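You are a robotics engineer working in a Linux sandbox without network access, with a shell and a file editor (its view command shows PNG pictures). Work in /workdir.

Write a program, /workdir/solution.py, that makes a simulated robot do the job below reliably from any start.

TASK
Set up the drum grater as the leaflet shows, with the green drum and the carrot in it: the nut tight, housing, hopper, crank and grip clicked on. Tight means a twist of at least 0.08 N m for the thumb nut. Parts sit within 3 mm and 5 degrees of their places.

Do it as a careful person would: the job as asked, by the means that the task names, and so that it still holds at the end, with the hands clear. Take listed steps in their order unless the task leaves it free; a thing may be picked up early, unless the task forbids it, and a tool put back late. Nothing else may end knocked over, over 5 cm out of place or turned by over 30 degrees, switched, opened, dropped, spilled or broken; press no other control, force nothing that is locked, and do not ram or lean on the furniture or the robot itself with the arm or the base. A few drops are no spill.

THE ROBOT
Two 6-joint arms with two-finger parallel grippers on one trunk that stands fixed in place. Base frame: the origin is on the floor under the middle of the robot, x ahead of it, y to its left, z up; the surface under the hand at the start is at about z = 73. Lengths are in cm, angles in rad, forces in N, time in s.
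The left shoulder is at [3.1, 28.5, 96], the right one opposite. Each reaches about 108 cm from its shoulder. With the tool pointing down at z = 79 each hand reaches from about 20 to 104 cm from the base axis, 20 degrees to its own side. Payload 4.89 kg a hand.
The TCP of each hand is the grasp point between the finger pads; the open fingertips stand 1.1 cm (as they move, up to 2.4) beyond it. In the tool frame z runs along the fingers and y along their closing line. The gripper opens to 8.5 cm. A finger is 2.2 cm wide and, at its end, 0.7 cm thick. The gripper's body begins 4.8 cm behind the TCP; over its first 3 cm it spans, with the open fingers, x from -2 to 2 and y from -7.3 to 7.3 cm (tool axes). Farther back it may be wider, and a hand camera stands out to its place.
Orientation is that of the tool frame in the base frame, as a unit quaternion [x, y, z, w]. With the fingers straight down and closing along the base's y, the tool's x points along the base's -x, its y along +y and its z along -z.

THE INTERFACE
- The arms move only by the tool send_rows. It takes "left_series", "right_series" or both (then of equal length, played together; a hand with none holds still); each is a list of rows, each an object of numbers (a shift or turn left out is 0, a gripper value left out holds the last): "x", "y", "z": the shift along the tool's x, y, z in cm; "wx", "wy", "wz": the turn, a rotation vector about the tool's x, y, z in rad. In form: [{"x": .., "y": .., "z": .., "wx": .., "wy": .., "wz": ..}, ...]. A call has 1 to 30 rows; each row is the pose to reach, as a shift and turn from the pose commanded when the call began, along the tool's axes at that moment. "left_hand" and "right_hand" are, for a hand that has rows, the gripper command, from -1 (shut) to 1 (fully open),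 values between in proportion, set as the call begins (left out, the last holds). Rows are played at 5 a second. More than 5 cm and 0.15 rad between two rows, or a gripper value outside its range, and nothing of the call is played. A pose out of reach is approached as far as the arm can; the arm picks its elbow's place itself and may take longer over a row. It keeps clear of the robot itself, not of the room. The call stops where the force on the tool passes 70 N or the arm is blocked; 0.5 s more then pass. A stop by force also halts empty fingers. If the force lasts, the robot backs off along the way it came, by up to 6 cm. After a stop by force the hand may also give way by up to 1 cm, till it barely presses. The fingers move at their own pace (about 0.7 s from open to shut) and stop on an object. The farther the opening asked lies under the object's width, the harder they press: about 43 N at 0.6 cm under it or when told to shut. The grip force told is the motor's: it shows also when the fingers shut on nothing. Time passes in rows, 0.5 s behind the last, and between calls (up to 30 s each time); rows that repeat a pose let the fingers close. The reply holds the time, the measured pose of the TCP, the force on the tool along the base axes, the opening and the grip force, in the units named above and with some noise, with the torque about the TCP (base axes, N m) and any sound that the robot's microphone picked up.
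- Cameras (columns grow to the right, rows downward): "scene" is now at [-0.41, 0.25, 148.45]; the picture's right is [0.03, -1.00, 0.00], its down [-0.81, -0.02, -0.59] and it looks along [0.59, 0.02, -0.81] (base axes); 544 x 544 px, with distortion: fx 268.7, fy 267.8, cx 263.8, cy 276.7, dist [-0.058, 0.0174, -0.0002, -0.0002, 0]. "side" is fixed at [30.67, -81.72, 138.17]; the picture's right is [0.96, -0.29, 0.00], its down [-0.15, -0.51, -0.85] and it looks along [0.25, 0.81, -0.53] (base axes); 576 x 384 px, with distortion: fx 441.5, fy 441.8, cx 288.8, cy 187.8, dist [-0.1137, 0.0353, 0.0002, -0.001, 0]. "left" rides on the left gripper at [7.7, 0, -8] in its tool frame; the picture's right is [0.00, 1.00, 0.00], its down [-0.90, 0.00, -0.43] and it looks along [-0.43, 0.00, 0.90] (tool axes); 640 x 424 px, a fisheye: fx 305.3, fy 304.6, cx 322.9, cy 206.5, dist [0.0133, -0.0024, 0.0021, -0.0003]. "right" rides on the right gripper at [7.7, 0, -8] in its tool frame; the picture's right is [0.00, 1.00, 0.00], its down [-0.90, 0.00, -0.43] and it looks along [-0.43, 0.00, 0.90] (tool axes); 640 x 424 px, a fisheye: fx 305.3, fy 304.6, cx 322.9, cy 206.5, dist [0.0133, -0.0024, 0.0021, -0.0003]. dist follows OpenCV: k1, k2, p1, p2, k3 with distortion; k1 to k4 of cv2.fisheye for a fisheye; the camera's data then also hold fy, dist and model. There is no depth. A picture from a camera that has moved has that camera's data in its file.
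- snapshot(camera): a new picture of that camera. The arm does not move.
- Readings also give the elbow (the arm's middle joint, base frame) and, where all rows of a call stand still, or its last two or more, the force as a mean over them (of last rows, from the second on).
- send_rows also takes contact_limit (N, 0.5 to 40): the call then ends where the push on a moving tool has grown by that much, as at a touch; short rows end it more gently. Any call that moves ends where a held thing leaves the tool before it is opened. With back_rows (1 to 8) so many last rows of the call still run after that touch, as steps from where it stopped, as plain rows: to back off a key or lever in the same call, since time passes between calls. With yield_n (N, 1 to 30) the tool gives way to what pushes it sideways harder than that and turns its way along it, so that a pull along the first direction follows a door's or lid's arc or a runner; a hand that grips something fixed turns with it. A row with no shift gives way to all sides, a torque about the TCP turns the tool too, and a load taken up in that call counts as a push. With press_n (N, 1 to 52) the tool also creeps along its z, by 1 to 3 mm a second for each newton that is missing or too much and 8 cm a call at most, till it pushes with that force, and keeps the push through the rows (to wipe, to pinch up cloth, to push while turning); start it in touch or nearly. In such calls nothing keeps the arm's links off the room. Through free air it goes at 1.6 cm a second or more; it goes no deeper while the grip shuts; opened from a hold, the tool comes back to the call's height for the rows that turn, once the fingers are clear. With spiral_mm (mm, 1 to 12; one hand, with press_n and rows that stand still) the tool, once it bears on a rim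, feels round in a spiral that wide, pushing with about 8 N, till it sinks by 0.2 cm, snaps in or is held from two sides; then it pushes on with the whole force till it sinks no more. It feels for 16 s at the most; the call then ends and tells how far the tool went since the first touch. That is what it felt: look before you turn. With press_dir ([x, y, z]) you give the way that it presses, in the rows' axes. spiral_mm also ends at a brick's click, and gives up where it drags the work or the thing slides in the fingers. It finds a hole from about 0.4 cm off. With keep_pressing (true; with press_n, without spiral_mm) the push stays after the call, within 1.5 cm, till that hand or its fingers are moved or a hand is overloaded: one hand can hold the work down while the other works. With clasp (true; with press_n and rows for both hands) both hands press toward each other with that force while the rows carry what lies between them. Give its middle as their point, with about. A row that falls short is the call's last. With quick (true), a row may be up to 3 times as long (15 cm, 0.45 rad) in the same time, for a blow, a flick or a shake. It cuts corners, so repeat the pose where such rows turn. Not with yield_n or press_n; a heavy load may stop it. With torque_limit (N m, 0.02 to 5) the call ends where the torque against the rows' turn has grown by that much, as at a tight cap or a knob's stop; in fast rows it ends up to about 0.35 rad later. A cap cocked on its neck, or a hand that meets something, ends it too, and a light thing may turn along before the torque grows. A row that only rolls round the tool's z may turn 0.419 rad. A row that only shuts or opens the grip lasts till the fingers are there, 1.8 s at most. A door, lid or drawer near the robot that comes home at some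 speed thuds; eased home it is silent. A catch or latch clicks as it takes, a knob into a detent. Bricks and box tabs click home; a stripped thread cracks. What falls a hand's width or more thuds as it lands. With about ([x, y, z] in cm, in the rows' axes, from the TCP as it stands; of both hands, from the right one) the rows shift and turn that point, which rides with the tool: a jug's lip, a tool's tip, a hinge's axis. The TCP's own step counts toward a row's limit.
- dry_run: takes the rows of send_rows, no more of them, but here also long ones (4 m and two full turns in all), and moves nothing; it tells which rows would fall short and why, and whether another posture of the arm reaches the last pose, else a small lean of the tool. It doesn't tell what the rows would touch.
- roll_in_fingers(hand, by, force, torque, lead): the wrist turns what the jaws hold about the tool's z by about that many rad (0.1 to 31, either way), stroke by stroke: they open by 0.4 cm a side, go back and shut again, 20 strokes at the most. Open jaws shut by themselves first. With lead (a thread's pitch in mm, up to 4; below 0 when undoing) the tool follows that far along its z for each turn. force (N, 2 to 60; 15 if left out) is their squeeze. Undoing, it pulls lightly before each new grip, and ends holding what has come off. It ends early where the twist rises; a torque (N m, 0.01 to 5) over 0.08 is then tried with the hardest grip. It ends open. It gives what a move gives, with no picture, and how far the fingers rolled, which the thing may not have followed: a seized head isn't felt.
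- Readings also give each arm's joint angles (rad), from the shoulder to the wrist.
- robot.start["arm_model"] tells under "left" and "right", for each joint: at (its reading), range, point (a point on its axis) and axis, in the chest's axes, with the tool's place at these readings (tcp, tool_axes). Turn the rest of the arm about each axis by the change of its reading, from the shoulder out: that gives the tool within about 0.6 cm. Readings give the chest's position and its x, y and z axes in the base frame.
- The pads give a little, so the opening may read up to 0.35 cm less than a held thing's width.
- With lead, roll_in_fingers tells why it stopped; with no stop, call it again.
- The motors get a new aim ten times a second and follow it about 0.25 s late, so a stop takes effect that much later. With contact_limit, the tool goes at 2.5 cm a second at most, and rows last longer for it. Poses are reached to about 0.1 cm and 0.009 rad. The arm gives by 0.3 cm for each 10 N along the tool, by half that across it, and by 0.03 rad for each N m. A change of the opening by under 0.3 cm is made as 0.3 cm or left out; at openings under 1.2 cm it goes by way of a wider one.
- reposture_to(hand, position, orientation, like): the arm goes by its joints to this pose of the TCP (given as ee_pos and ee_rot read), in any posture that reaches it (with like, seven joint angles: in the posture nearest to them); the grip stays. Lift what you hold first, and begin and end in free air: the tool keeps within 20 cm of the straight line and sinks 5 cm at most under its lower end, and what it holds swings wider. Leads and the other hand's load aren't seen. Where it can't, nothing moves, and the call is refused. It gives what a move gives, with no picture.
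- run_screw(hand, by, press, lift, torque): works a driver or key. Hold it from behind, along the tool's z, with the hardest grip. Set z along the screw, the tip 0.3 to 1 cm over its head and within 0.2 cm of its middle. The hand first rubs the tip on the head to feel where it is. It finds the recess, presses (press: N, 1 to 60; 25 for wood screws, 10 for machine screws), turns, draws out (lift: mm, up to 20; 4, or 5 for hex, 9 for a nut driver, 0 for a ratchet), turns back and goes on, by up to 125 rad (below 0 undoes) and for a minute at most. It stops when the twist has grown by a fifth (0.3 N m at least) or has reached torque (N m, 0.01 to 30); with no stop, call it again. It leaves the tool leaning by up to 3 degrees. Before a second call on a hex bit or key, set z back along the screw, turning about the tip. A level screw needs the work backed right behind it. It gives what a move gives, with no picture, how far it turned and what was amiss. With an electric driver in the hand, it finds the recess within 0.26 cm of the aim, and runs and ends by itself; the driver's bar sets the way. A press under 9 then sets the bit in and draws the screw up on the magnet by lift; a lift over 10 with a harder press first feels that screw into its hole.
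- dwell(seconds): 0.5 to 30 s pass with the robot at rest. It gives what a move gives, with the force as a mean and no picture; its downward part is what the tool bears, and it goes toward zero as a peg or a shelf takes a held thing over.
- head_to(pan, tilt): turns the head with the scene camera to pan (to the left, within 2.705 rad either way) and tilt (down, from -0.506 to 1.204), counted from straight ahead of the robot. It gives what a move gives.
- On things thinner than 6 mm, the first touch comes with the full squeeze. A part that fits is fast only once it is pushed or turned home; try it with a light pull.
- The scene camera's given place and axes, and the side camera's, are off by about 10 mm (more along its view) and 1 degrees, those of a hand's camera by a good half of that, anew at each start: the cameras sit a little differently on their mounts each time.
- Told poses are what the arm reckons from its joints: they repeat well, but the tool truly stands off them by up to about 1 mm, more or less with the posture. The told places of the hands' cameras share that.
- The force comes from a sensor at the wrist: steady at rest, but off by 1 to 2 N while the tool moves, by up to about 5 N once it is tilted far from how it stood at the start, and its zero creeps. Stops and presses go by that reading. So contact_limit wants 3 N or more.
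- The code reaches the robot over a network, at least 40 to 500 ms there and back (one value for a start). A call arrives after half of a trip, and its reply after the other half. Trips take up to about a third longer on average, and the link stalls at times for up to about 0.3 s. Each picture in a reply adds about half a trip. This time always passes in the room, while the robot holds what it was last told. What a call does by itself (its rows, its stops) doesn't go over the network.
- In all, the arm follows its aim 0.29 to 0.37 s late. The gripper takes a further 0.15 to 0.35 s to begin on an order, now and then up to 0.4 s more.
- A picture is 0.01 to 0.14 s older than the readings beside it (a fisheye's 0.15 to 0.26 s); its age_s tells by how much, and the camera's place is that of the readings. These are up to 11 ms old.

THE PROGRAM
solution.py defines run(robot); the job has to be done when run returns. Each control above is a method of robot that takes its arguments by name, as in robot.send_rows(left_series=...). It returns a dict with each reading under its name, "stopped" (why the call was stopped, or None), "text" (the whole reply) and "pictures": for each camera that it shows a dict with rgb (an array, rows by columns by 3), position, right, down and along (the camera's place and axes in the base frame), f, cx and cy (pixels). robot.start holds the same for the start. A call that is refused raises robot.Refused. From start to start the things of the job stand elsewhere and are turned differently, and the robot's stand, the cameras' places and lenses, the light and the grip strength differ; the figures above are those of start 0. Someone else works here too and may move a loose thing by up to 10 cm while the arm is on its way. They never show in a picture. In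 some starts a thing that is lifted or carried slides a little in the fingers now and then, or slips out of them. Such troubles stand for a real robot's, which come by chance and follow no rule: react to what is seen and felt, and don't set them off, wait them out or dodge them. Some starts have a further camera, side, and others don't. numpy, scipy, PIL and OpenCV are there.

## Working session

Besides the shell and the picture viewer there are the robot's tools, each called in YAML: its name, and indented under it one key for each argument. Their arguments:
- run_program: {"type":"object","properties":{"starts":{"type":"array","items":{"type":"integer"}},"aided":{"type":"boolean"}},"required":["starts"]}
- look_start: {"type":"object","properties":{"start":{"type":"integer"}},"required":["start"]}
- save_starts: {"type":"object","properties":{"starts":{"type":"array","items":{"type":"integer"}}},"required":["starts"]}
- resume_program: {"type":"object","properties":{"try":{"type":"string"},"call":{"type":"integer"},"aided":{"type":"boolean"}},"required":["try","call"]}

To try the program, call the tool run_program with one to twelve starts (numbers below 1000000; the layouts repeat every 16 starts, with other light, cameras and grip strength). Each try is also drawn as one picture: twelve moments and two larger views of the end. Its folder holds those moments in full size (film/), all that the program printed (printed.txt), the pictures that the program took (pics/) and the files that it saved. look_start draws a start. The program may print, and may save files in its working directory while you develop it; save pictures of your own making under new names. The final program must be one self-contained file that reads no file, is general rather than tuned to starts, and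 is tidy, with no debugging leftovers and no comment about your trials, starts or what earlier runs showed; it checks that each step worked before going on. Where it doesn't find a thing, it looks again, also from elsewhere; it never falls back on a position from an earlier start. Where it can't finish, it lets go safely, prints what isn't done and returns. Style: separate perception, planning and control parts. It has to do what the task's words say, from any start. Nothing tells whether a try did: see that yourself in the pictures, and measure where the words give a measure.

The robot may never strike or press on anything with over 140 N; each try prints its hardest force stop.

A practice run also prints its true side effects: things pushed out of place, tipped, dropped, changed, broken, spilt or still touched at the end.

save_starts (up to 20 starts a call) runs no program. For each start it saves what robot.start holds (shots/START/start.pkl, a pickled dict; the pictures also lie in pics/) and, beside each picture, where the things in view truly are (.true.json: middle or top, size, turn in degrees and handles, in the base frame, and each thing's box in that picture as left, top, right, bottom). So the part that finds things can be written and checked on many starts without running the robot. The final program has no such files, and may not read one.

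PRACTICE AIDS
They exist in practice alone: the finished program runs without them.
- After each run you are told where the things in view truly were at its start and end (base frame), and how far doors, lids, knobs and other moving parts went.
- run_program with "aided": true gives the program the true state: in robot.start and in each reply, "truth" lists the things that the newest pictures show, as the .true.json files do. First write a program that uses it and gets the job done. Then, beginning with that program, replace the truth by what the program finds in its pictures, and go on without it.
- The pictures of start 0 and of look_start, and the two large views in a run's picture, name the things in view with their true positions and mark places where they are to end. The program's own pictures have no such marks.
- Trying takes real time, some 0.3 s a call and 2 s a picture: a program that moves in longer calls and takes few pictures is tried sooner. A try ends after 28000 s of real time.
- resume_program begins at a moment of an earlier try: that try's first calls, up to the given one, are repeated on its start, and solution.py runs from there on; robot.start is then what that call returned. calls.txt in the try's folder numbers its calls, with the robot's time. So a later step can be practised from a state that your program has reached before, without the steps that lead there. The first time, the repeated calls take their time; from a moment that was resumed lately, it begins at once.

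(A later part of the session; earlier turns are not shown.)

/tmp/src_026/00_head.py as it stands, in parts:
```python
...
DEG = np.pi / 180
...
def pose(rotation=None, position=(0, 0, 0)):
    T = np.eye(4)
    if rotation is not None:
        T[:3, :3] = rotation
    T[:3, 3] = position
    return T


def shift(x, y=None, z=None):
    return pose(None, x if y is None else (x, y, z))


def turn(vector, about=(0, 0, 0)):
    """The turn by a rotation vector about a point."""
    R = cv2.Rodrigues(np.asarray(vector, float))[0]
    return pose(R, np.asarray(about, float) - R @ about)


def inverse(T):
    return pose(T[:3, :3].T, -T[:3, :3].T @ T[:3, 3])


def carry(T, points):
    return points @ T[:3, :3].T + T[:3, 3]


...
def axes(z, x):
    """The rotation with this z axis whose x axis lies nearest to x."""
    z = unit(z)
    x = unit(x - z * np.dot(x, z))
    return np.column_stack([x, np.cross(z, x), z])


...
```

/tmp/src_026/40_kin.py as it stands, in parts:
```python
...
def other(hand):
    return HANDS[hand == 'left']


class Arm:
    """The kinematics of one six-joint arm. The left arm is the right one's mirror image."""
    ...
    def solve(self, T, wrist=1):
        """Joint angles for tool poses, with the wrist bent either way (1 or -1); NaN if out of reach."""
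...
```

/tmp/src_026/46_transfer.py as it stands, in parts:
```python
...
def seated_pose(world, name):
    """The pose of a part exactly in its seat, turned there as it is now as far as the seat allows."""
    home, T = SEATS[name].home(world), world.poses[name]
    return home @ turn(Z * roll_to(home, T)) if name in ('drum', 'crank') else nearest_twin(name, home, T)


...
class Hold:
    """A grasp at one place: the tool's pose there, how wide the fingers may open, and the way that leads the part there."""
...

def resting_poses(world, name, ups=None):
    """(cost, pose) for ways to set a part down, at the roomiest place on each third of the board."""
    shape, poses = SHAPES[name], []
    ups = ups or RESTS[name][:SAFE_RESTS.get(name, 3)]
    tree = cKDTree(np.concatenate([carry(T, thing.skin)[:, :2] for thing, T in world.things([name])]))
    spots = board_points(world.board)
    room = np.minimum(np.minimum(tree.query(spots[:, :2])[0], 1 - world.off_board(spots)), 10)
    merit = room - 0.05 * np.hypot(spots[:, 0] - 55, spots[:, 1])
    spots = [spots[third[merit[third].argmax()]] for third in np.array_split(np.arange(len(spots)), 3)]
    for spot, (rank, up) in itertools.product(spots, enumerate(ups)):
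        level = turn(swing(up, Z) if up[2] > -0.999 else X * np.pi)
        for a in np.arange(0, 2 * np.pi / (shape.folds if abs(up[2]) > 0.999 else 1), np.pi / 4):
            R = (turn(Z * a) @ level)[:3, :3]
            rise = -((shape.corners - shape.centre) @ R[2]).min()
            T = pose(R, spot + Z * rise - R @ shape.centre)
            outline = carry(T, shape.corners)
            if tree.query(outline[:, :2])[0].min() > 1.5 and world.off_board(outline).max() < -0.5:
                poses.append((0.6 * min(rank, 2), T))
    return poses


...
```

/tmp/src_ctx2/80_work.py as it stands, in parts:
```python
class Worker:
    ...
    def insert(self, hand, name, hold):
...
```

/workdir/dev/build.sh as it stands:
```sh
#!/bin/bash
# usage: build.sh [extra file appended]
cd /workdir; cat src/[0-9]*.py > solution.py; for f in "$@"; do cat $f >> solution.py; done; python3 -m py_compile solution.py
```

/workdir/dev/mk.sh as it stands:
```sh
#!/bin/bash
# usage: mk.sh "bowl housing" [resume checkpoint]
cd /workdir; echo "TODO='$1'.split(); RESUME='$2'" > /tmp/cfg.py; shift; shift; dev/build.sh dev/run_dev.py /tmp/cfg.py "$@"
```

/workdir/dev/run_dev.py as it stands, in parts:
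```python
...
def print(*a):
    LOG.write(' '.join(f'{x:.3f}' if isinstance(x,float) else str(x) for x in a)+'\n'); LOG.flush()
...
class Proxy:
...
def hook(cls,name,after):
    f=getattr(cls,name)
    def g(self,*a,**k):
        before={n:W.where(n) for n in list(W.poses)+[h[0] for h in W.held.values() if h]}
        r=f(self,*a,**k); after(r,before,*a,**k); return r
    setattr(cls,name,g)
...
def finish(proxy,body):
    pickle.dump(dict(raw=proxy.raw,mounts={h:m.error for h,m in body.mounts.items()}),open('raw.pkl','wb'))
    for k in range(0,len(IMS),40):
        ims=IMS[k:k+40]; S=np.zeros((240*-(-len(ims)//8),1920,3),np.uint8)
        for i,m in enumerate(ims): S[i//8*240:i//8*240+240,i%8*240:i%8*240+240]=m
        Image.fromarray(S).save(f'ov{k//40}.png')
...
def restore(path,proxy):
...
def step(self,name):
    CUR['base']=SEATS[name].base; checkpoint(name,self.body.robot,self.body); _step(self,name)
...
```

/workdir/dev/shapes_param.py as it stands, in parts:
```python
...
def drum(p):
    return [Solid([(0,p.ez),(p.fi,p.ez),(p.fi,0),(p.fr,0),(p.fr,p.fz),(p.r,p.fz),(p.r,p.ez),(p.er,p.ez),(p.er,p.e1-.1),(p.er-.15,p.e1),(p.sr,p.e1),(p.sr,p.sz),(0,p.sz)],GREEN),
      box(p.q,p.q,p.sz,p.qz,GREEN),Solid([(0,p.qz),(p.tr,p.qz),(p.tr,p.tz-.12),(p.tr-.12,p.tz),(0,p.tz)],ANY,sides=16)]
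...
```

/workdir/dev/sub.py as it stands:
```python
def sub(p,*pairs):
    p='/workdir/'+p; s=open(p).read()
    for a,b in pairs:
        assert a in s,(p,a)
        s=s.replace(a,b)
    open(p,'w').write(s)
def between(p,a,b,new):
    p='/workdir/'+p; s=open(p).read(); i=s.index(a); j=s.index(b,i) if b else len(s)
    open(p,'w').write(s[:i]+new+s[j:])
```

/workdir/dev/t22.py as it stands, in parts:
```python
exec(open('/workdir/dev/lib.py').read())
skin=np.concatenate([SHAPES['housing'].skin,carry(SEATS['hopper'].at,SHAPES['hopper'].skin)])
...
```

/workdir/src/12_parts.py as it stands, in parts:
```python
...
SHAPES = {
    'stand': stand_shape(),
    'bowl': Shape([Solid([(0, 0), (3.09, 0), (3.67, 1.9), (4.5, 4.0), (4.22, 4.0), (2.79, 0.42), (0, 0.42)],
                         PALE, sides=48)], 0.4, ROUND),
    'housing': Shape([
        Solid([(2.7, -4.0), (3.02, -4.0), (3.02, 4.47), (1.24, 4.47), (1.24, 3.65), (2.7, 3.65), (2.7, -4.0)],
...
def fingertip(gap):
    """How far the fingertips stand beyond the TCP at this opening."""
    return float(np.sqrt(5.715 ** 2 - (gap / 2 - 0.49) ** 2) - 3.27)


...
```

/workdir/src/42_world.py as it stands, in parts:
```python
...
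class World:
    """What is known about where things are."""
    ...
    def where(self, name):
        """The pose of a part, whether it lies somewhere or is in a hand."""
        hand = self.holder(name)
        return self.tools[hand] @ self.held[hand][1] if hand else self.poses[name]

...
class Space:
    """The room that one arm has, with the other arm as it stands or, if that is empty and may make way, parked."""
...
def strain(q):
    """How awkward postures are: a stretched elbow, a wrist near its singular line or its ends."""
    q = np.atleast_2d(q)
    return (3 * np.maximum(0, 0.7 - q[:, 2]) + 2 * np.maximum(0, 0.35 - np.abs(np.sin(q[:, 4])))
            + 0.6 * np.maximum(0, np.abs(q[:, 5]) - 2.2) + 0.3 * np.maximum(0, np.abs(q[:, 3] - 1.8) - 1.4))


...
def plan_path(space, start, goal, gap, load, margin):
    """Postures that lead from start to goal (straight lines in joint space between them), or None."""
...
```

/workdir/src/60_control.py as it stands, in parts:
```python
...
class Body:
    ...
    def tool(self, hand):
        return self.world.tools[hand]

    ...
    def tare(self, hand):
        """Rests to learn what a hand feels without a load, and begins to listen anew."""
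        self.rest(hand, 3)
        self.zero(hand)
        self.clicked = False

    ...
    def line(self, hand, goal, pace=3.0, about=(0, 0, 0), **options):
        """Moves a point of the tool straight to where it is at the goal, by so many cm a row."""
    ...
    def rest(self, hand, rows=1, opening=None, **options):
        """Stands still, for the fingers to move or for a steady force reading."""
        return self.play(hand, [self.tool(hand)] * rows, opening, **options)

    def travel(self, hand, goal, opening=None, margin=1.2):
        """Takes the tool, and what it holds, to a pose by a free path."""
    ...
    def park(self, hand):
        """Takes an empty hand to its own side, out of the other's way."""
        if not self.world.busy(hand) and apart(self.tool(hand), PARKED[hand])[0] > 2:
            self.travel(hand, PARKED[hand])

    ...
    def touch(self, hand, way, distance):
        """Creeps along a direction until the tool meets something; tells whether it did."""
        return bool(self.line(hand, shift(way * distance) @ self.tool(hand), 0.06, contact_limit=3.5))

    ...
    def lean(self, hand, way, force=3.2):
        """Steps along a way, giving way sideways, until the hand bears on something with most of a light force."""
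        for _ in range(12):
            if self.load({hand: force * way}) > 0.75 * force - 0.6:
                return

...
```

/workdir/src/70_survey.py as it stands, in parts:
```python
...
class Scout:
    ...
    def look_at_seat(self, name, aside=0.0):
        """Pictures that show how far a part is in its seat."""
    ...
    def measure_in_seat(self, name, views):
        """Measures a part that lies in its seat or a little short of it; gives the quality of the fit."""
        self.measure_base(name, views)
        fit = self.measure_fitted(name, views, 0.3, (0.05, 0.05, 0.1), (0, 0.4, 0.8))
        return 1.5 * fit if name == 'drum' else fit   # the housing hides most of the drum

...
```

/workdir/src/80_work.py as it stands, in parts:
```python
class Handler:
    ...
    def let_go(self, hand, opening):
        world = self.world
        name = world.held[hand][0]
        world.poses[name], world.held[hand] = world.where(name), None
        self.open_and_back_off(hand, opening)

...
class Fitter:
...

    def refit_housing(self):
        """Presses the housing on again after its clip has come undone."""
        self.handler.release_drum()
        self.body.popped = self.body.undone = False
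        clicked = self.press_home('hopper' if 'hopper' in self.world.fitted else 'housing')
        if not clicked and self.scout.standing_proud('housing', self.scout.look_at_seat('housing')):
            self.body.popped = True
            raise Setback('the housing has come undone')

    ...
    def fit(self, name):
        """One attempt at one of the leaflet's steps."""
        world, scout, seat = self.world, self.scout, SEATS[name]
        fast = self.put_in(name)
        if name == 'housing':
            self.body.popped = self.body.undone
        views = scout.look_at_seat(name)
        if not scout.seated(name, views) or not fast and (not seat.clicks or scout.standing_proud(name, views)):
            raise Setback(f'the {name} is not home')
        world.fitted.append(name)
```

```bash
cd /workdir; export OPENBLAS_NUM_THREADS=1; cp -r src /tmp/src_candidate1; cp -r src dev/src_candidate1
cat > /tmp/e.py <<'EOF'
import sys; sys.path.insert(0,'/workdir/dev')
from sub import *
sub('src/46_transfer.py',('''def resting_poses(world''','''def carrot_offset(world):
    """Where the middle of the carrot is in the housing's frame, whose x runs along the drum."""
    return carry(inverse(world.poses['housing']) @ world.poses['carrot'], SHAPES['carrot'].centre)


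def fingertip_hold(world, opening=6.0):
    """The right hand with one finger down the chute, its tip on the carrot, and the other one outside the hopper; or None."""
    along, across, _ = carrot_offset(world)
    top = world.poses['housing'] @ shift(along, 0, 5.98) @ turn(Z * np.pi * (across < 0))
    leaning = turn(X * 10 * DEG) @ pose(axes(-Z, -X)) @ shift(0, -opening / 2 - 0.37, -fingertip(opening))
    tools = np.array([top @ turn(Z * side) @ leaning @ turn(Z * flip) for side in (0, np.pi) for flip in (0, np.pi)])
    room, q = Space(world, 'right', ['carrot'], making_way=True).along([[shift(0, 0, d) @ T for d in (0, 3, 6)] for T in tools], opening)
    cost = np.where(room > 0.2, strain(q) + [0, 0, 0.3, 0.3], np.inf)
    return Hold('right', None, tools[cost.argmin()], opening, world.poses['carrot']) if cost.min() < 1 else None


def resting_poses(world'''))
sub('src/80_work.py',('''    def refit_housing(self):''','''    def centre_carrot(self):
        """Slides the carrot along the drum with one fingertip, until it stands in the middle of the chute."""
        body, world = self.body, self.world
        for _ in range(3):
            astray = carrot_offset(world)[0]
            hold = abs(astray) > 0.1 and fingertip_hold(world)
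            if not hold:
                return
            body.park(other(hold.hand))
            body.travel(hold.hand, shift(0, 0, 6) @ hold.tool, hold.opening)
            if not body.line(hold.hand, shift(0, 0, 0.8) @ hold.tool, 0.5, contact_limit=4):
                body.tare(hold.hand)
                if body.touch(hold.hand, -Z, 1.3) and (body.tool(hold.hand) - hold.tool)[2, 3] < 0.4:
                    body.lean(hold.hand, -Z, 3.5)
                    body.line(hold.hand, shift(-1.15 * astray * world.poses['housing'][:3, 0]) @ body.tool(hold.hand), 0.04)
            for rise, pace in ((0.6, 0.1), (6, 1.0)):
                body.line(hold.hand, shift(0, 0, rise) @ body.tool(hold.hand), pace)
            self.scout.measure_in_seat('carrot', self.scout.look_at_seat('carrot'))

    def refit_housing(self):'''),
('''        world.fitted.append(name)''','''        world.fitted.append(name)
        if name == 'carrot':
            self.centre_carrot()'''))
EOF
python3 /tmp/e.py
cat > dev/t_tip.py <<'EOF'
exec(open('/workdir/dev/lib.py').read())
def load(path):
    D=pickle.load(open(path,'rb')); w=World.__new__(World); w.__dict__.update(D['world']); arms={}
    for h,d in w.arms.items(): arms[h]=Arm.__new__(Arm); arms[h].__dict__.update(d)
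    w.arms=arms; w.__dict__.setdefault('balked',[]); return w
for p in sorted(glob.glob('/workdir/runs/*/ck_pusher.pkl')):
    try: w=load(p)
    except Exception as e: print(p,e); continue
    if 'board' not in w.__dict__: continue
    o=carrot_offset(w); t=time.time(); h=fingertip_hold(w); s=''
    if h:
        sp=Space(w,'right',['carrot'],making_way=True); room,q=sp.along([[shift(0,0,d)@h.tool for d in (0,1,2,3,4,5,6)]],6.0)
        L=inverse(w.poses['housing'])@h.tool
        sp=Space(w,'right'); path=plan_path(sp,w.joints['right'],w.arms['right'].solve(shift(0,0,6)@h.tool)[0],max(6,w.gaps['right']),None,1.2)
        s=f'room {room.round(2)} strain {strain(q).round(2)} tcp {L[:3,3].round(2)} x {L[:3,0].round(2)} path {path and len(path)}'
    print(p.split('/')[3],o.round(2),s,round(time.time()-t,1))
EOF
python3 dev/t_tip.py
```

```text
019_start54 [-0.1   0.21  4.19] room [0.23] strain [0.] tcp [-0.1  -3.64  7.23] x [-1.  0. -0.] path 3 0.2
020_start23 [0.11 0.24 4.19] room [0.26] strain [0.] tcp [ 0.11 -3.64  7.23] x [-1. -0.  0.] path 3 0.2
020_start32 [-0.04 -0.21  4.04] room [0.33] strain [0.] tcp [-0.04  3.64  7.23] x [ 1. -0. -0.] path 1 0.1
021_start24 [0.04 0.23 4.19] room [0.33] strain [0.] tcp [ 0.04 -3.64  7.23] x [-1. -0. -0.] path 1 0.1
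022_start29 [-0.01  0.28  4.11] room [0.29] strain [0.] tcp [-0.01 -3.64  7.23] x [-1. -0.  0.] path 3 0.1
022_start85 [-0.12  0.24  4.15] room [0.22] strain [0.] tcp [-0.12 -3.64  7.23] x [-1.  0.  0.] path 1 0.1
023_start10 [0.14 0.25 4.18] room [0.23] strain [0.] tcp [ 0.14 -3.64  7.23] x [-1.  0.  0.] path 3 0.1
024_start27 [-0.12 -0.18  4.27] room [0.21] strain [0.] tcp [-0.12 -3.64  7.23] x [-1. -0.  0.] path 3 0.1
024_start28 [0.04 0.21 4.12] room [0.33] strain [0.] tcp [ 0.04 -3.64  7.23] x [-1.  0.  0.] path 1 0.1
025_start30 [0.21 0.24 4.17]  0.0
025_start31 [-0.12 -0.26  4.28] room [0.25] strain [0.] tcp [-0.12  3.64  7.23] x [1. 0. 0.] path 1 0.1
025_start35 [ 0.06 -0.21  4.08] room [0.25] strain [0.] tcp [0.06 3.64 7.23] x [ 1. -0. -0.] path 1 0.1
025_start70 [ 0.02 -0.24  4.17] room [0.28] strain [0.] tcp [0.02 3.64 7.23] x [ 1.  0. -0.] path 1 0.1
026_start20 [ 0.04 -0.26  4.23] room [0.26] strain [0.] tcp [0.04 3.64 7.23] x [ 1. -0.  0.] path 1 0.1
026_start25 [-0.03 -0.24  4.14] room [0.32] strain [0.] tcp [-0.03  3.64  7.23] x [ 1. -0.  0.] path 1 0.1
026_start33 [-0.02 -0.26  4.28] room [0.31] strain [0.] tcp [-0.02  3.64  7.23] x [ 1. -0.  0.] path 1 0.1
026_start34 [ 0.13 -0.22  4.1 ] room [0.21] strain [0.] tcp [0.13 3.64 7.23] x [ 1. -0.  0.] path 1 0.1
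027_start36 [-0.18  0.22  4.31]  0.0
027_start39 [-0.08  0.27  4.13] room [0.24] strain [0.] tcp [-0.08 -3.64  7.23] x [-1. -0.  0.] path 3 0.2
027_start40 [-0.04 -0.24  4.18] room [0.32] strain [0.] tcp [-0.04  3.64  7.23] x [ 1. -0. -0.] path 1 0.1
028_start117 [-0.06 -0.2   4.21] room [0.25] strain [0.] tcp [-0.06 -3.64  7.23] x [-1.  0.  0.] path 3 0.1
028_start41 [-0.13  0.27  4.04] room [0.21] strain [0.] tcp [-0.13 -3.64  7.23] x [-1.  0. -0.] path 1 0.1
028_start42 [0.23 0.23 4.14]  0.0
028_start43 [0.08 0.24 4.22] room [0.29] strain [0.] tcp [ 0.08 -3.64  7.23] x [-1. -0.  0.] path 3 0.1
029_start44 [ 0.16 -0.21  4.04] room [0.22] strain [0.] tcp [ 0.16 -3.64  7.23] x [-1.  0.  0.] path 1 0.1
029_start45 [-0.07 -0.23  4.14] room [0.24] strain [0.] tcp [-0.07 -3.64  7.23] x [-1.  0.  0.] path 3 0.1
029_start46 [-0.14 -0.22  4.11] room [0.23] strain [0.] tcp [-0.14  3.64  7.23] x [ 1. -0. -0.] path 1 0.1
029_start47 [-0.08 -0.25  4.21] room [0.28] strain [0.] tcp [-0.08  3.64  7.23] x [1. 0. 0.] path 1 0.1
029_start48 [0.03 0.18 4.13] room [0.33] strain [0.] tcp [ 0.03 -3.64  7.23] x [-1. -0. -0.] path 1 0.1
029_start49 [ 0.11 -0.24  4.12] room [0.22] strain [0.] tcp [0.11 3.64 7.23] x [ 1.  0. -0.] path 1 0.1
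```

```bash
cd /workdir; export OPENBLAS_NUM_THREADS=1
cat > /tmp/e.py <<'EOF'
import sys; sys.path.insert(0,'/workdir/dev')
from sub import *
sub('src/46_transfer.py',('shift(along, 0, 5.98)','shift(along / 2, 0, 5.98)'),('np.where(room > 0.2, strain(q) + [0','np.where(room > 0.15, strain(q) + [0'))
EOF
python3 /tmp/e.py; python3 dev/t_tip.py
cat > dev/exp_drop.py <<'EOF'

import fcntl,json
def pop_exp():
    with open('/tmp/exp_queue','r+') as f:
        fcntl.flock(f,fcntl.LOCK_EX); L=f.read().strip().split('\n'); f.seek(0); f.truncate(); f.write('\n'.join(L[1:])+'\n')
    return json.loads(L[0])
def run(robot):
    global T0
    proxy=Proxy(robot); T0=time.time(); e=pop_exp()
    job=restore('/workdir/runs/029_start47/ck_pusher.pkl',proxy); w,body,scout=job.world,job.body,job.scout; hand='right'
    w.fitted.remove('carrot'); del w.poses['carrot']; H=w.poses['housing']
    tool=body.tool(hand); C=H@shift(0,0,8.0); C[:3,3]=tool[:3,3]+tool[:3,2]*((C[:3,3]-tool[:3,3])@tool[:3,2])
    w.held[hand]=('carrot',inverse(tool)@C); scout.gripped[hand]=w.held[hand][1]; scout.usual_fit[hand]=0.65
    local=inverse(H)@tool
    def at(dx=0,dy=0,dz=0,roll=0,tx=0,ty=0,**k):
        return H@shift(dx,dy,dz)@turn(np.array([tx,ty,0])*DEG,(0,0,9.8))@turn(Z*roll*DEG)@local
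    stop=body.line(hand,at(**e),0.3,contact_limit=5); body.rest(hand,2)
    job.handler.let_go(hand,e.get('open',4.46))
    w.poses['carrot']=seated_pose(w,'carrot'); views=scout.look_at_seat('carrot'); fit=scout.measure_in_seat('carrot',views)
    out=lambda s:open('/tmp/exp_results.txt','a').write(s+'\n')
    out(f"{e} -> {carrot_offset(w).round(2)} q {fit:.2f}")
    w.fitted.append('carrot')
    hook(Scout,'measure_in_seat',lambda r,b,name,views:out(f"    {name} {carrot_offset(w).round(2)} q {r:.2f} popped {body.popped}"))
    job.fitter.centre_carrot()
    if e.get('pusher'): job.step('pusher'); job.finish()
    finish(proxy,body)
EOF
dev/mk.sh "" "" dev/exp_drop.py
cat > /tmp/exp_queue <<'EOF'
{"dx": 0.03, "dy": 0.03, "ty": 1.5, "open": 3.3, "pusher":1}
{"dx": 0.03, "dy": -0.12, "ty": -1.2}
{"dx": 0.03, "dy": 0.2, "ty": 1.2}
EOF
echo ---- >> /tmp/exp_results.txt
```

```text
019_start54 [-0.1   0.21  4.19] room [0.26] strain [0.] tcp [-0.05 -3.64  7.23] x [-1.  0. -0.] path 3 0.2
020_start23 [0.11 0.24 4.19] room [0.31] strain [0.] tcp [ 0.05 -3.64  7.23] x [-1. -0.  0.] path 3 0.2
020_start32 [-0.04 -0.21  4.04] room [0.31] strain [0.] tcp [-0.02  3.64  7.23] x [ 1. -0. -0.] path 1 0.1
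021_start24 [0.04 0.23 4.19] room [0.31] strain [0.] tcp [ 0.02 -3.64  7.23] x [-1. -0. -0.] path 1 0.1
022_start29 [-0.01  0.28  4.11] room [0.29] strain [0.] tcp [-0.01 -3.64  7.23] x [-1. -0.  0.] path 3 0.1
022_start85 [-0.12  0.24  4.15] room [0.25] strain [0.] tcp [-0.06 -3.64  7.23] x [-1.  0.  0.] path 1 0.1
023_start10 [0.14 0.25 4.18] room [0.3] strain [0.] tcp [ 0.07 -3.64  7.23] x [-1.  0.  0.] path 3 0.2
024_start27 [-0.12 -0.18  4.27] room [0.25] strain [0.] tcp [-0.06 -3.64  7.23] x [-1. -0.  0.] path 3 0.1
024_start28 [0.04 0.21 4.12] room [0.31] strain [0.] tcp [ 0.02 -3.64  7.23] x [-1.  0.  0.] path 1 0.1
025_start30 [0.21 0.24 4.17] room [0.26] strain [0.] tcp [ 0.11 -3.64  7.23] x [-1.  0.  0.] path 1 0.1
025_start31 [-0.12 -0.26  4.28] room [0.31] strain [0.] tcp [-0.06  3.64  7.23] x [1. 0. 0.] path 1 0.1
025_start35 [ 0.06 -0.21  4.08] room [0.27] strain [0.] tcp [0.03 3.64 7.23] x [ 1. -0. -0.] path 1 0.1
025_start70 [ 0.02 -0.24  4.17] room [0.29] strain [0.] tcp [0.01 3.64 7.23] x [ 1.  0. -0.] path 1 0.1
026_start20 [ 0.04 -0.26  4.23] room [0.28] strain [0.] tcp [0.02 3.64 7.23] x [ 1. -0.  0.] path 1 0.1
026_start25 [-0.03 -0.24  4.14] room [0.31] strain [0.] tcp [-0.01  3.64  7.23] x [ 1. -0.  0.] path 1 0.1
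026_start33 [-0.02 -0.26  4.28] room [0.31] strain [0.] tcp [-0.01  3.64  7.23] x [ 1. -0.  0.] path 1 0.1
026_start34 [ 0.13 -0.22  4.1 ] room [0.25] strain [0.] tcp [0.07 3.64 7.23] x [ 1. -0.  0.] path 1 0.1
027_start36 [-0.18  0.22  4.31] room [0.23] strain [0.] tcp [-0.09 -3.64  7.23] x [-1.  0. -0.] path 3 0.2
027_start39 [-0.08  0.27  4.13] room [0.27] strain [0.] tcp [-0.04 -3.64  7.23] x [-1. -0.  0.] path 3 0.2
027_start40 [-0.04 -0.24  4.18] room [0.32] strain [0.] tcp [-0.02  3.64  7.23] x [ 1. -0. -0.] path 1 0.1
028_start117 [-0.06 -0.2   4.21] room [0.27] strain [0.] tcp [-0.03 -3.64  7.23] x [-1.  0.  0.] path 3 0.1
028_start41 [-0.13  0.27  4.04] room [0.25] strain [0.] tcp [-0.06 -3.64  7.23] x [-1.  0. -0.] path 1 0.1
028_start42 [0.23 0.23 4.14] room [0.25] strain [0.] tcp [ 0.12 -3.64  7.23] x [-1. -0.  0.] path 3 0.2
028_start43 [0.08 0.24 4.22] room [0.33] strain [0.] tcp [ 0.04 -3.64  7.23] x [-1. -0.  0.] path 3 0.1
029_start44 [ 0.16 -0.21  4.04] room [0.24] strain [0.] tcp [0.08 3.64 7.23] x [ 1. -0. -0.] path 1 0.1
029_start45 [-0.07 -0.23  4.14] room [0.27] strain [0.] tcp [-0.04 -3.64  7.23] x [-1.  0.  0.] path 3 0.1
029_start46 [-0.14 -0.22  4.11] room [0.3] strain [0.] tcp [-0.07  3.64  7.23] x [ 1. -0. -0.] path 1 0.1
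029_start47 [-0.08 -0.25  4.21] room [0.32] strain [0.] tcp [-0.04  3.64  7.23] x [1. 0. 0.] path 1 0.1
029_start48 [0.03 0.18 4.13] room [0.31] strain [0.] tcp [ 0.02 -3.64  7.23] x [-1. -0. -0.] path 1 0.1
029_start49 [ 0.11 -0.24  4.12] room [0.25] strain [0.] tcp [0.06 3.64 7.23] x [ 1.  0. -0.] path 1 0.1
```

resume_program:
  try: "029_start47"
  call: 386

```text
start 47: the program ran to its end; ended at 1000 s after 48 calls; force stops 0; side effects: none; picture: runs/049_start47/film.png
truly, at the start (base frame, cm): catch bowl middle [49.7, 11.6, 76.2], turned 88.0 degrees; green grating drum middle [54.9, 29.6, 78.2], turned 113.0 degrees; white bush middle [68.2, -16.1, 75.0], turned -150.0 degrees; carrot piece middle [42.5, 2.5, 76.0], turned 120.0 degrees; wooden pusher middle [72.8, 31.2, 78.4], turned 16.0 degrees; grater housing middle [68.2, -33.2, 77.0], turned 87.0 degrees; grater crank middle [56.9, -28.1, 76.4], turned -90.0 degrees; thumb nut middle [64.0, -25.7, 75.1], turned 53.0 degrees; black crank grip middle [49.8, -6.2, 75.3], turned 80.0 degrees; grater hopper middle [77.7, -7.6, 75.4], turned -110.0 degrees; stock pot lid middle [90.4, -50.0, 94.4], turned -78.0 degrees; yellow grating drum middle [45.4, 29.6, 78.2], turned 168.0 degrees; stock pot middle [90.4, -50.0, 82.6], turned -78.0 degrees; grater stand middle [61.4, 2.5, 78.6], turned -90.0 degrees; grater leaflet middle [93.5, 21.0, 86.3], turned -92.0 degrees; grey parts board middle [56.9, 3.0, 74.9], turned -90.0 degrees
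truly, at the end (base frame, cm): catch bowl middle [61.3, 5.4, 77.8], turned 85.0 degrees; green grating drum middle [61.4, -2.7, 86.3], turned 180.0 degrees; white bush middle [61.4, -6.1, 86.3], turned -168.0 degrees; carrot piece middle [61.2, -1.6, 90.7], turned 74.0 degrees; wooden pusher middle [61.3, -1.6, 96.7], turned 0.0 degrees; grater housing middle [61.4, -1.8, 87.9], turned -90.0 degrees; grater crank middle [61.5, -8.4, 83.2], turned 0.0 degrees; thumb nut middle [61.4, -9.1, 86.3], turned 0.0 degrees; black crank grip middle [61.5, -9.5, 79.9], turned -1.0 degrees; grater hopper middle [61.4, -1.5, 95.3], turned -90.0 degrees; yellow grating drum middle [45.4, 29.6, 78.2], turned 172.0 degrees
```

```bash
cd /workdir; tail -6 /tmp/exp_results.txt; cut -c1-230 runs/049_start47/log.txt | head -70
```

```text
   nudge None touch True z 0.01 f0 [0.6 0.7 2.7] f1 [ 0.6 -0.2  2.3] moved [-0.01  0.29 -0.  ] -> mid [ 0.02 -0.21  4.08] top [ 0.02 -0.23  5.87] q 0.86 popped False
   nudge None touch True z 0.03 f0 [0.4 0.  2.1] f1 [0.1 0.6 2.5] moved [-0.01  0.19 -0.04] -> mid [-0.   -0.2   4.04] top [-0.   -0.22  5.83] q 0.83 popped False
----
{'dx': 0.03, 'dy': 0.03, 'ty': 1.5, 'open': 3.3, 'pusher': 1} -> [-0.23 -0.2   4.14] q 0.73
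    carrot [-0.02 -0.21  4.07] q 0.85 popped False
    pusher [ 0.   -0.    4.39] q 0.69 popped False
  #393 t892  r3 contact_limit=5 F [ 1.2  0.6 -0.5] M [-0.1   0.15 -0.01] gap 2.850 P [-0.35  0.03 24.97]   
  #394 t894  r2  F [ 1.4  0.7 -0.5] M [-0.11  0.18 -0.01] gap 2.850 P    
  #395 t896  r2 right_hand=-0.22 F [ 0.9  0.5 -0.1] M [-0.1   0.17  0.  ] gap 3.330 P [-0.36  0.02 24.96]   
  #396 t898  r5  F [ 0.9 -0.5 -0.4] M [ 0.06  0.1  -0.02] gap 3.330 P    
  #397 t900  r7  F [ 1.4 -0.4  0.5] M [ 0.06  0.17 -0.03] gap 3.330 P    
  #398 pic right
  #399 t904  r13  F [ 0.4 -0.7 -0.6] M [0.1  0.01 0.05] gap 3.330 P    
  #400 pic right
 stand stand im0 q 0.83 moved [-0.01  0.01  0.02] [ 0.  0. -0.] at [0.06 0.04 0.08]
 fitted housing im0 q 0.60 moved [0.01 0.   0.  ] [ 0.  -0.1  0. ] at [-0.44  0.04 12.28]
 seated carrot im0 q 0.73 moved [-0.24 -0.19 -0.23] [ 0.5 -0.1 -0. ] at [-0.67 -0.14 14.63]
  #401 t907  r4 right_hand=0.41 F [ 1.1 -0.2 -0.1] M [ 0.02  0.1  -0.03] gap 6.050 P [-0.53  3.66 25.59]   
  #402 t910  r12 contact_limit=4 F [0.5 0.  0. ] M [-0.    0.03 -0.01] gap 6.050 P [-0.54  3.68 20.31]   
  #403 t912  r3  F [0.7 0.2 0. ] M [-0.04  0.07 -0.02] gap 6.050 P    
  #404 t916  r23 contact_limit=3.5 F [ 0.7 -0.4  1.3] M [ 0.03  0.07 -0.03] gap 6.050 P [-0.56  3.75 19.61]  stopped in row 16 (right hand): TOUCH 
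  #405 t918  r4  F [0.5 0.  2.7] M [-0.06  0.04 -0.02] gap 6.050 P [-0.56  3.75 19.6 ]   
  #406 t920  r8  F [-0.3 -0.1  3.1] M [-0.02  0.09 -0.06] gap 6.050 P    
  #407 t923  r7  F [ 0.6  0.6 -0.2] M [-0.09  0.06 -0.04] gap 6.050 P    
  #408 t925  r7  F [ 0.8  0.2 -0.5] M [-0.03  0.07 -0.04] gap 6.050 P    
  #409 t929  r13  F [1.3 0.4 0. ] M [-0.07  0.14 -0.07] gap 6.050 P    
  #410 pic right
  #411 t933  r13  F [ 0.6 -1.4 -0.5] M [0.17 0.02 0.08] gap 6.050 P    
  #412 pic right
 stand stand im2 q 0.67 moved [0.   0.01 0.03] [ 0.  0. -0.] at [0.07 0.04 0.11]
 fitted housing im2 q 0.41 moved [0. 0. 0.] [ 0.1 -0.  -0. ] at [-0.43  0.05 12.31]
 seated carrot im2 q 0.85 moved [ 0.21 -0.01 -0.07] [0.3 0.2 0. ] at [-0.46 -0.14 14.59]
== pusher after call 412 real 34 cpu 2
  #413 t939  r18  F [ 0.9  0.4 -0.4] M [-0.07  0.11 -0.02] gap 6.050 P    
  #414 t942  l12  F [-0.6 -0.2 -0.2] M [ 0.02 -0.08 -0.01] gap 7.550 P    
  #415 pic left
  #416 t947  l14  F [-0.7 -0.5 -0.4] M [ 0.07 -0.09 -0.01] gap 7.550 P    
  #417 pic left
 examine pusher im4 q 0.63 moved [-0.01 -0.02  0.06] [-0.5 -0.3 -0.2] at [-33.19  11.38   0.14]
  #418 t951  l11 left_hand=0.14 F [ 0.  -0.5 -0.7] M [0.07 0.01 0.  ] gap 4.880 P [-33.11  11.32  14.17]   
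  #419 pic left
 confirm pusher im6 q 0.62 moved [0.   0.   0.01] [ 0. -0.  0.] at [-33.19  11.38   0.15]
  #420 t953  l2  F [-0.2 -0.3  0.1] M [ 0.03 -0.02  0.01] gap 4.880 P    
  #421 t956  l9 contact_limit=8 F [0.1 0.1 0.3] M [-0.01  0.01  0.02] gap 4.880 P [-33.23  11.35   9.27]   
  #422 t958  l2 left_hand=-1.0 F [-0.3 -0.   0.4] M [ 0.   -0.06  0.01] gap 2.590 P [-33.23  11.36   9.28]   
  #423 t960  l9 contact_limit=7 F [ 0.  -0.2 -1.5] M [ 0.03 -0.01  0.  ] gap 2.590 P [-33.24  11.32  13.23]   
  #424 pic left
 held pusher im7 q 0.73 moved [-0.02  0.04 -0.  ] [ 0.4 -0.1 -0. ] at [-33.17  11.39   4.1 ]
 picked pusher left tilt 0 w 2.640 open 4.840
  #425 t965  l14  F [-0.1 -0.8 -0.3] M [ 0.12 -0.01 -0.01] gap 2.590 P    
  #426 pic left
 held pusher im8 q 0.73 moved [-0.    0.03  0.01] [ 0.1  0.1 -0. ] at [-0.4   0.07 27.81]
 stand stand im9 q 0.75 moved [ 0.01 -0.07  0.  ] [-0.  -0.   0.1] at [ 0.07 -0.02  0.11]
 fitted housing im9 q 0.69 moved [-0.02  0.01  0.  ] [ 0. -0.  0.] at [-0.44  0.   12.31]
  #427 t967  l3  F [-0.2 -0.5 -0.1] M [ 0.06 -0.02  0.  ] gap 2.590 P    
  #428 pic left
 held pusher im10 q 0.68 moved [ 0.   -0.03 -0.  ] [-0.2  0.1  0. ] at [-0.43 -0.1  24.94]
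 stand stand im11 q 0.83 moved [-0.01 -0.02  0.  ] [-0. -0.  0.] at [ 0.07 -0.04  0.11]
 fitted housing im11 q 0.68 moved [-0.01 -0.   -0.  ] [-0. -0.  0.] at [-0.46 -0.02 12.31]
  #429 t969  l3  F [ 0.1  0.1 -0.4] M [-0.02  0.01  0.  ] gap 2.590 P    
  #430 t971  l3  F [-0.   0.1 -0.4] M [-0.01 -0.   -0.01] gap 2.590 P    
  #431 t974  l9 contact_limit=5 F [ 0.2 -0.4 -0.1] M [0.05 0.01 0.02] gap 2.590 P [-0.54 -0.03 29.83]   
  #432 t979  l22 contact_limit=5 F [-0.3 -0.2  3.9] M [0.03 0.01 0.02] gap 2.590 P [-0.52  0.02 27.58]   
 advanced pusher short -0.032
 slid in pusher True short -0.032
  #433 t981  l2 left_hand=-0.0 F [-0.4 -0.3  0.4] M [ 0.04 -0.07  0.01] gap 4.240 P [-0.51  0.02 27.6 ]   
  #434 t983  l5  F [ 0.  -0.4 -0.5] M [ 0.05  0.   -0.01] gap 4.290 P    
  #435 t988  l17  F [ 0.3 -0.1  0.1] M [0.03 0.05 0.  ] gap 4.290 P    
  #436 t992  r15  F [0.6 0.2 0.2] M [-0.03  0.06  0.04] gap 6.050 P    
  #437 pic right
  #438 t995  r10  F [1.5 0.8 0. ] M [-0.1   0.13  0.04] gap 6.050 P    
  #439 pic right
 stand stand im12 q 0.70 moved [ 0.03  0.02 -0.06] [-0.  -0.   0.1] at [ 0.1  -0.02  0.05]
 fitted housing im12 q 0.77 moved [ 0.02 -0.01 -0.01] [-0.   0.1 -0.1] at [-0.41 -0.   12.24]
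 seated pusher im13 q 0.69 moved [ 0.09 -0.21 -0.1 ] [1.1 0.1 0.4] at [-0.42 -0.03 18.36]
 SEATED pusher True [-0.06  0.04  1.37]
```

resume_program:
  try: "029_start47"
  call: 386

```text
start 47: the program ran to its end; ended at 939 s after 20 calls; force stops 0; side effects: none; picture: runs/050_start47/film.png
truly, at the start (base frame, cm): catch bowl middle [49.7, 11.6, 76.2], turned 88.0 degrees; green grating drum middle [54.9, 29.6, 78.2], turned 113.0 degrees; white bush middle [68.2, -16.1, 75.0], turned -150.0 degrees; carrot piece middle [42.5, 2.5, 76.0], turned 120.0 degrees; wooden pusher middle [72.8, 31.2, 78.4], turned 16.0 degrees; grater housing middle [68.2, -33.2, 77.0], turned 87.0 degrees; grater crank middle [56.9, -28.1, 76.4], turned -90.0 degrees; thumb nut middle [64.0, -25.7, 75.1], turned 53.0 degrees; black crank grip middle [49.8, -6.2, 75.3], turned 80.0 degrees; grater hopper middle [77.7, -7.6, 75.4], turned -110.0 degrees; stock pot lid middle [90.4, -50.0, 94.4], turned -78.0 degrees; yellow grating drum middle [45.4, 29.6, 78.2], turned 168.0 degrees; stock pot middle [90.4, -50.0, 82.6], turned -78.0 degrees; grater stand middle [61.4, 2.5, 78.6], turned -90.0 degrees; grater leaflet middle [93.5, 21.0, 86.3], turned -92.0 degrees; grey parts board middle [56.9, 3.0, 74.9], turned -90.0 degrees
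truly, at the end (base frame, cm): catch bowl middle [61.3, 5.4, 77.8], turned 85.0 degrees; green grating drum middle [61.4, -2.7, 86.3], turned -179.0 degrees; white bush middle [61.4, -6.0, 86.3], turned -174.0 degrees; carrot piece middle [61.5, -1.6, 90.7], turned 75.0 degrees; wooden pusher middle [72.8, 31.2, 78.4], turned 16.0 degrees; grater housing middle [61.4, -1.8, 87.9], turned -90.0 degrees; grater crank middle [61.4, -8.3, 83.2], turned 0.0 degrees; thumb nut middle [61.4, -9.1, 86.3], turned 0.0 degrees; black crank grip middle [61.5, -9.5, 79.9], turned -1.0 degrees; grater hopper middle [61.4, -1.5, 95.3], turned -90.0 degrees; grater stand middle [61.4, 2.4, 78.6], turned -90.0 degrees; grey parts board middle [56.9, 3.0, 74.9], turned -90.0 degrees; yellow grating drum middle [45.4, 29.6, 78.2], turned 172.0 degrees; grater leaflet middle [93.5, 21.0, 86.3], turned -92.0 degrees
```

resume_program:
  try: "029_start47"
  call: 386

```text
start 47: the program ran to its end; ended at 933 s after 20 calls; force stops 0; side effects: none; picture: runs/051_start47/film.png
truly, at the start (base frame, cm): catch bowl middle [49.7, 11.6, 76.2], turned 88.0 degrees; green grating drum middle [54.9, 29.6, 78.2], turned 113.0 degrees; white bush middle [68.2, -16.1, 75.0], turned -150.0 degrees; carrot piece middle [42.5, 2.5, 76.0], turned 120.0 degrees; wooden pusher middle [72.8, 31.2, 78.4], turned 16.0 degrees; grater housing middle [68.2, -33.2, 77.0], turned 87.0 degrees; grater crank middle [56.9, -28.1, 76.4], turned -90.0 degrees; thumb nut middle [64.0, -25.7, 75.1], turned 53.0 degrees; black crank grip middle [49.8, -6.2, 75.3], turned 80.0 degrees; grater hopper middle [77.7, -7.6, 75.4], turned -110.0 degrees; stock pot lid middle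 [90.4, -50.0, 94.4], turned -78.0 degrees; yellow grating drum middle [45.4, 29.6, 78.2], turned 168.0 degrees; stock pot middle [90.4, -50.0, 82.6], turned -78.0 degrees; grater stand middle [61.4, 2.5, 78.6], turned -90.0 degrees; grater leaflet middle [93.5, 21.0, 86.3], turned -92.0 degrees; grey parts board middle [56.9, 3.0, 74.9], turned -90.0 degrees
truly, at the end (base frame, cm): catch bowl middle [61.3, 5.4, 77.8], turned 85.0 degrees; green grating drum middle [61.4, -2.7, 86.3], turned -179.0 degrees; white bush middle [61.4, -6.1, 86.3], turned -165.0 degrees; carrot piece middle [61.2, -1.6, 90.7], turned 76.0 degrees; wooden pusher middle [72.8, 31.2, 78.4], turned 16.0 degrees; grater housing middle [61.4, -1.8, 87.9], turned -90.0 degrees; grater crank middle [61.5, -8.4, 83.2], turned 0.0 degrees; thumb nut middle [61.4, -9.1, 86.3], turned 0.0 degrees; black crank grip middle [61.5, -9.5, 79.9], turned -1.0 degrees; grater hopper middle [61.4, -1.5, 95.3], turned -90.0 degrees; grater stand middle [61.4, 2.4, 78.6], turned -90.0 degrees; grey parts board middle [56.9, 3.0, 74.9], turned -90.0 degrees; yellow grating drum middle [45.4, 29.6, 78.2], turned 172.0 degrees; grater leaflet middle [93.5, 21.0, 86.3], turned -92.0 degrees
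```

```bash
cd /workdir; tail -8 /tmp/exp_results.txt; grep -n "TOUCH\|seated" runs/05[01]_start47/log.txt | cut -c1-200; cat shots/0/pics/*scene*.true.json 2>/dev/null | head -80 || ls shots/0
```

```text
----
{'dx': 0.03, 'dy': 0.03, 'ty': 1.5, 'open': 3.3, 'pusher': 1} -> [-0.23 -0.2   4.14] q 0.73
    carrot [-0.02 -0.21  4.07] q 0.85 popped False
    pusher [ 0.   -0.    4.39] q 0.69 popped False
{'dx': 0.03, 'dy': -0.12, 'ty': -1.2} -> [0.13 0.24 4.16] q 0.54
    carrot [0.01 0.26 4.02] q 0.86 popped False
{'dx': 0.03, 'dy': 0.2, 'ty': 1.2} -> [-0.2  -0.26  4.2 ] q 0.67
    carrot [-0.01 -0.21  4.03] q 0.84 popped False
runs/050_start47/log.txt:11: seated carrot im0 q 0.54 moved [ 0.13  0.24 -0.22] [-1.   0.2  0. ] at [-0.31  0.24 14.65]
runs/050_start47/log.txt:15:  #404 t921  r23 contact_limit=3.5 F [1.5 0.1 0.8] M [-0.    0.18  0.04] gap 6.050 P [-0.38 -3.63 19.65]  stopped in row 16 (right hand): TOUCH 
runs/050_start47/log.txt:26: seated carrot im2 q 0.86 moved [-0.13  0.02 -0.14] [ 0.2 -0.3  0. ] at [-0.41  0.28 14.54]
runs/051_start47/log.txt:11: seated carrot im0 q 0.67 moved [-0.22 -0.27 -0.18] [ 0.1 -0.5  0. ] at [-0.64 -0.23 14.68]
runs/051_start47/log.txt:15:  #404 t916  r23 contact_limit=3.5 F [1.4 0.7 1.7] M [-0.1   0.17 -0.03] gap 6.050 P [-0.49  3.68 19.6 ]  stopped in row 17 (right hand): TOUCH 
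runs/051_start47/log.txt:26: seated carrot im2 q 0.84 moved [ 0.19  0.05 -0.17] [0.7 0.6 0. ] at [-0.44 -0.14 14.54]
{"time_s": 0.0, "things": [{"name": "catch bowl", "centre": [50.6, 2.4, 76.2], "size": [9.0, 8.7, 4.0], "yaw": -76.0, "tilt": 0, "foot_top_z": [74.2, 78.2], "box": [245, 265, 273, 291]}, {"name": "green grating drum", "centre": [59.9, 29.6, 78.2], "size": [5.8, 5.7, 12.8], "yaw": 115.0, "tilt": 90, "foot_top_z": [75.3, 81.1], "box": [160, 244, 200, 260]}, {"name": "white bush", "centre": [43.0, 13.4, 74.3], "size": [3.2, 3.0, 1.6], "yaw": -90.0, "tilt": 57, "foot_top_z": [72.6, 76.0], "box": [218, 297, 229, 307]}, {"name": "carrot piece", "centre": [78.4, 16.6, 76.0], "size": [2.9, 2.9, 3.6], "yaw": 140.0, "tilt": 0, "foot_top_z": [74.2, 77.8], "box": [222, 216, 230, 228]}, {"name": "wooden pusher", "centre": [85.4, 26.5, 74.6], "size": [3.2, 3.2, 8.4], "yaw": -107.0, "tilt": 90, "foot_top_z": [73.0, 76.2], "box": [196, 206, 211, 222]}, {"name": "grater housing", "centre": [74.1, -22.9, 77.0], "size": [8.5, 6.1, 13.5], "yaw": 135.0, "tilt": 97, "foot_top_z": [73.1, 80.9], "box": [311, 218, 345, 245]}, {"name": "grater crank", "centre": [61.9, -28.1, 76.4], "size": [8.2, 2.0, 2.8], "yaw": -90.0, "tilt": 0, "foot_top_z": [75.0, 77.8], "box": [333, 254, 357, 261]}, {"name": "thumb nut", "centre": [53.7, 16.4, 75.1], "size": [2.8, 2.8, 1.8], "yaw": 59.0, "tilt": 0, "foot_top_z": [74.2, 76.0], "box": [214, 269, 223, 278]}, {"name": "black crank grip", "centre": [75.2, -36.8, 75.3], "size": [2.3, 2.3, 3.5], "yaw": 151.0, "tilt": 88, "foot_top_z": [74.1, 76.5], "box": [358, 229, 365, 238]}, {"name": "grater hopper", "centre": [54.4, -32.5, 76.0], "size": [5.8, 5.8, 3.6], "yaw": -125.0, "tilt": 0, "foot_top_z": [74.2, 77.8], "box": [351, 263, 374, 285]}, {"name":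 "yellow grating drum", "centre": [50.4, 29.6, 78.2], "size": [5.8, 5.7, 12.8], "yaw": 168.0, "tilt": 90, "foot_top_z": [75.3, 81.1], "box": [154, 265, 196, 283]}, {"name": "grey parts board", "centre": [61.9, 3.0, 74.9], "size": [86.0, 36.0, 3.7], "yaw": -90.0, "tilt": 0, "foot_top_z": [73.0, 76.7], "box": [126, 222, 388, 306]}, {"name": "grater stand", "centre": [66.4, 2.5, 78.6], "size": [18.0, 11.0, 8.9], "yaw": -90.0, "tilt": 0, "foot_top_z": [74.2, 83.1], "box": [235, 230, 285, 260]}]}
```

View /workdir/runs/049_start47/film.png

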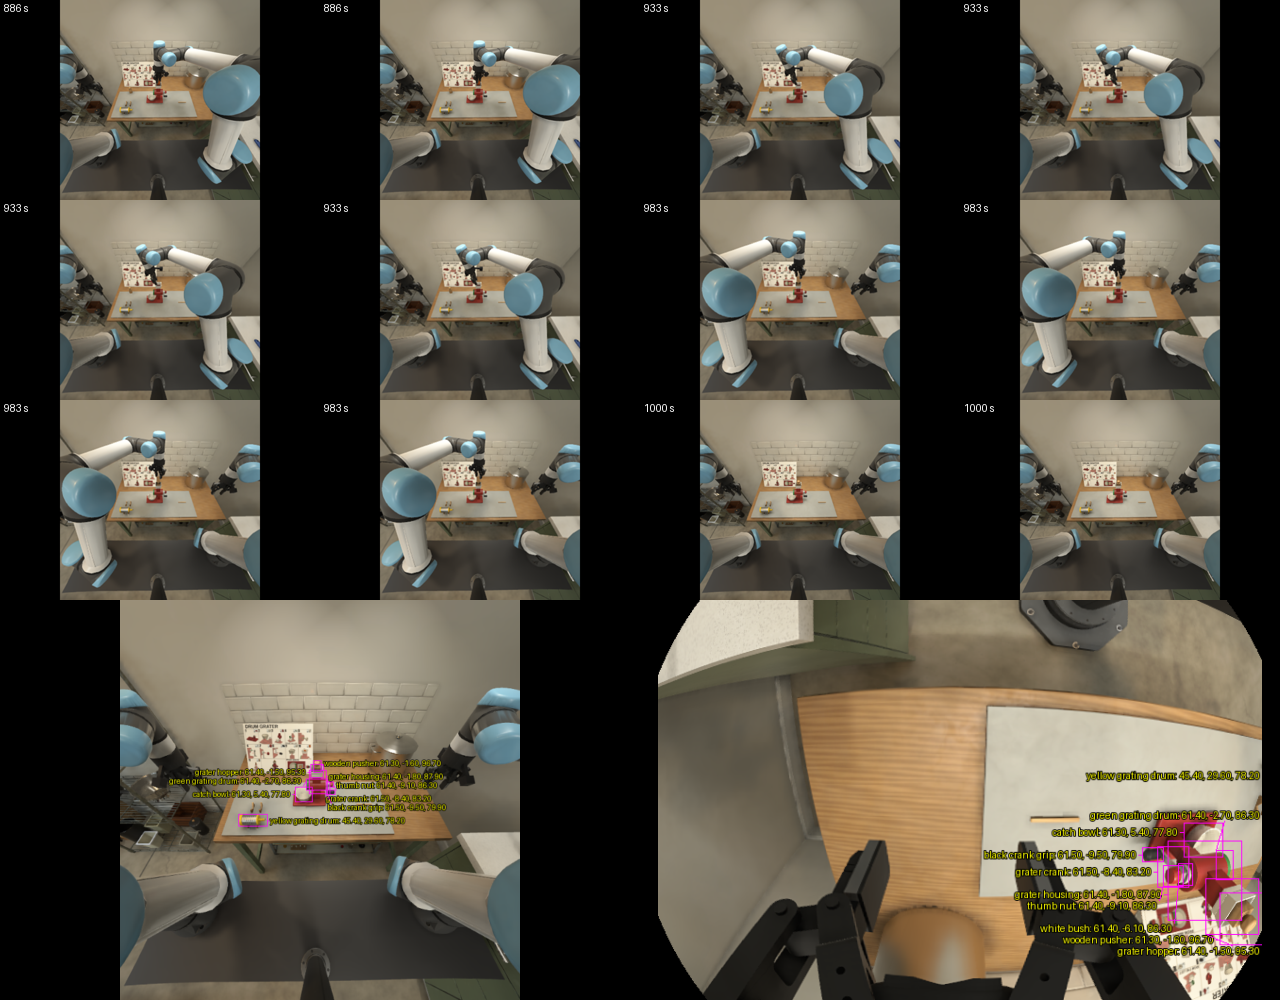

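```bash
cd /workdir; dev/build.sh; diff dev/final_candidate_1.py solution.py; cp solution.py dev/final_candidate_2.py
free -m
```

```text
1408a1409,1424
> def carrot_offset(world):
>     """Where the middle of the carrot is in the housing's frame, whose x runs along the drum."""
>     return carry(inverse(world.poses['housing']) @ world.poses['carrot'], SHAPES['carrot'].centre)
> 
> 
> def fingertip_hold(world, opening=6.0):
>     """The right hand with one finger down the chute, its tip on the carrot, and the other one outside the hopper; or None."""
>     along, across, _ = carrot_offset(world)
>     top = world.poses['housing'] @ shift(along / 2, 0, 5.98) @ turn(Z * np.pi * (across < 0))
>     leaning = turn(X * 10 * DEG) @ pose(axes(-Z, -X)) @ shift(0, -opening / 2 - 0.37, -fingertip(opening))
>     tools = np.array([top @ turn(Z * side) @ leaning @ turn(Z * flip) for side in (0, np.pi) for flip in (0, np.pi)])
>     room, q = Space(world, 'right', ['carrot'], making_way=True).along([[shift(0, 0, d) @ T for d in (0, 3, 6)] for T in tools], opening)
>     cost = np.where(room > 0.15, strain(q) + [0, 0, 0.3, 0.3], np.inf)
>     return Hold('right', None, tools[cost.argmin()], opening, world.poses['carrot']) if cost.min() < 1 else None
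> 
> 
2714a2731,2749
>     def centre_carrot(self):
>         """Slides the carrot along the drum with one fingertip, until it stands in the middle of the chute."""
>         body, world = self.body, self.world
>         for _ in range(3):
>             astray = carrot_offset(world)[0]
>             hold = abs(astray) > 0.1 and fingertip_hold(world)
>             if not hold:
>                 return
>             body.park(other(hold.hand))
>             body.travel(hold.hand, shift(0, 0, 6) @ hold.tool, hold.opening)
>             if not body.line(hold.hand, shift(0, 0, 0.8) @ hold.tool, 0.5, contact_limit=4):
>                 body.tare(hold.hand)
>                 if body.touch(hold.hand, -Z, 1.3) and (body.tool(hold.hand) - hold.tool)[2, 3] < 0.4:
>                     body.lean(hold.hand, -Z, 3.5)
>                     body.line(hold.hand, shift(-1.15 * astray * world.poses['housing'][:3, 0]) @ body.tool(hold.hand), 0.04)
>             for rise, pace in ((0.6, 0.1), (6, 1.0)):
>                 body.line(hold.hand, shift(0, 0, rise) @ body.tool(hold.hand), pace)
>             self.scout.measure_in_seat('carrot', self.scout.look_at_seat('carrot'))
> 
2781a2817,2818
>         if name == 'carrot':
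>             self.centre_carrot()
               total        used        free      shared  buff/cache   available
Mem:            3984         364        3540          13         312        3620
Swap:              0           0           0
```

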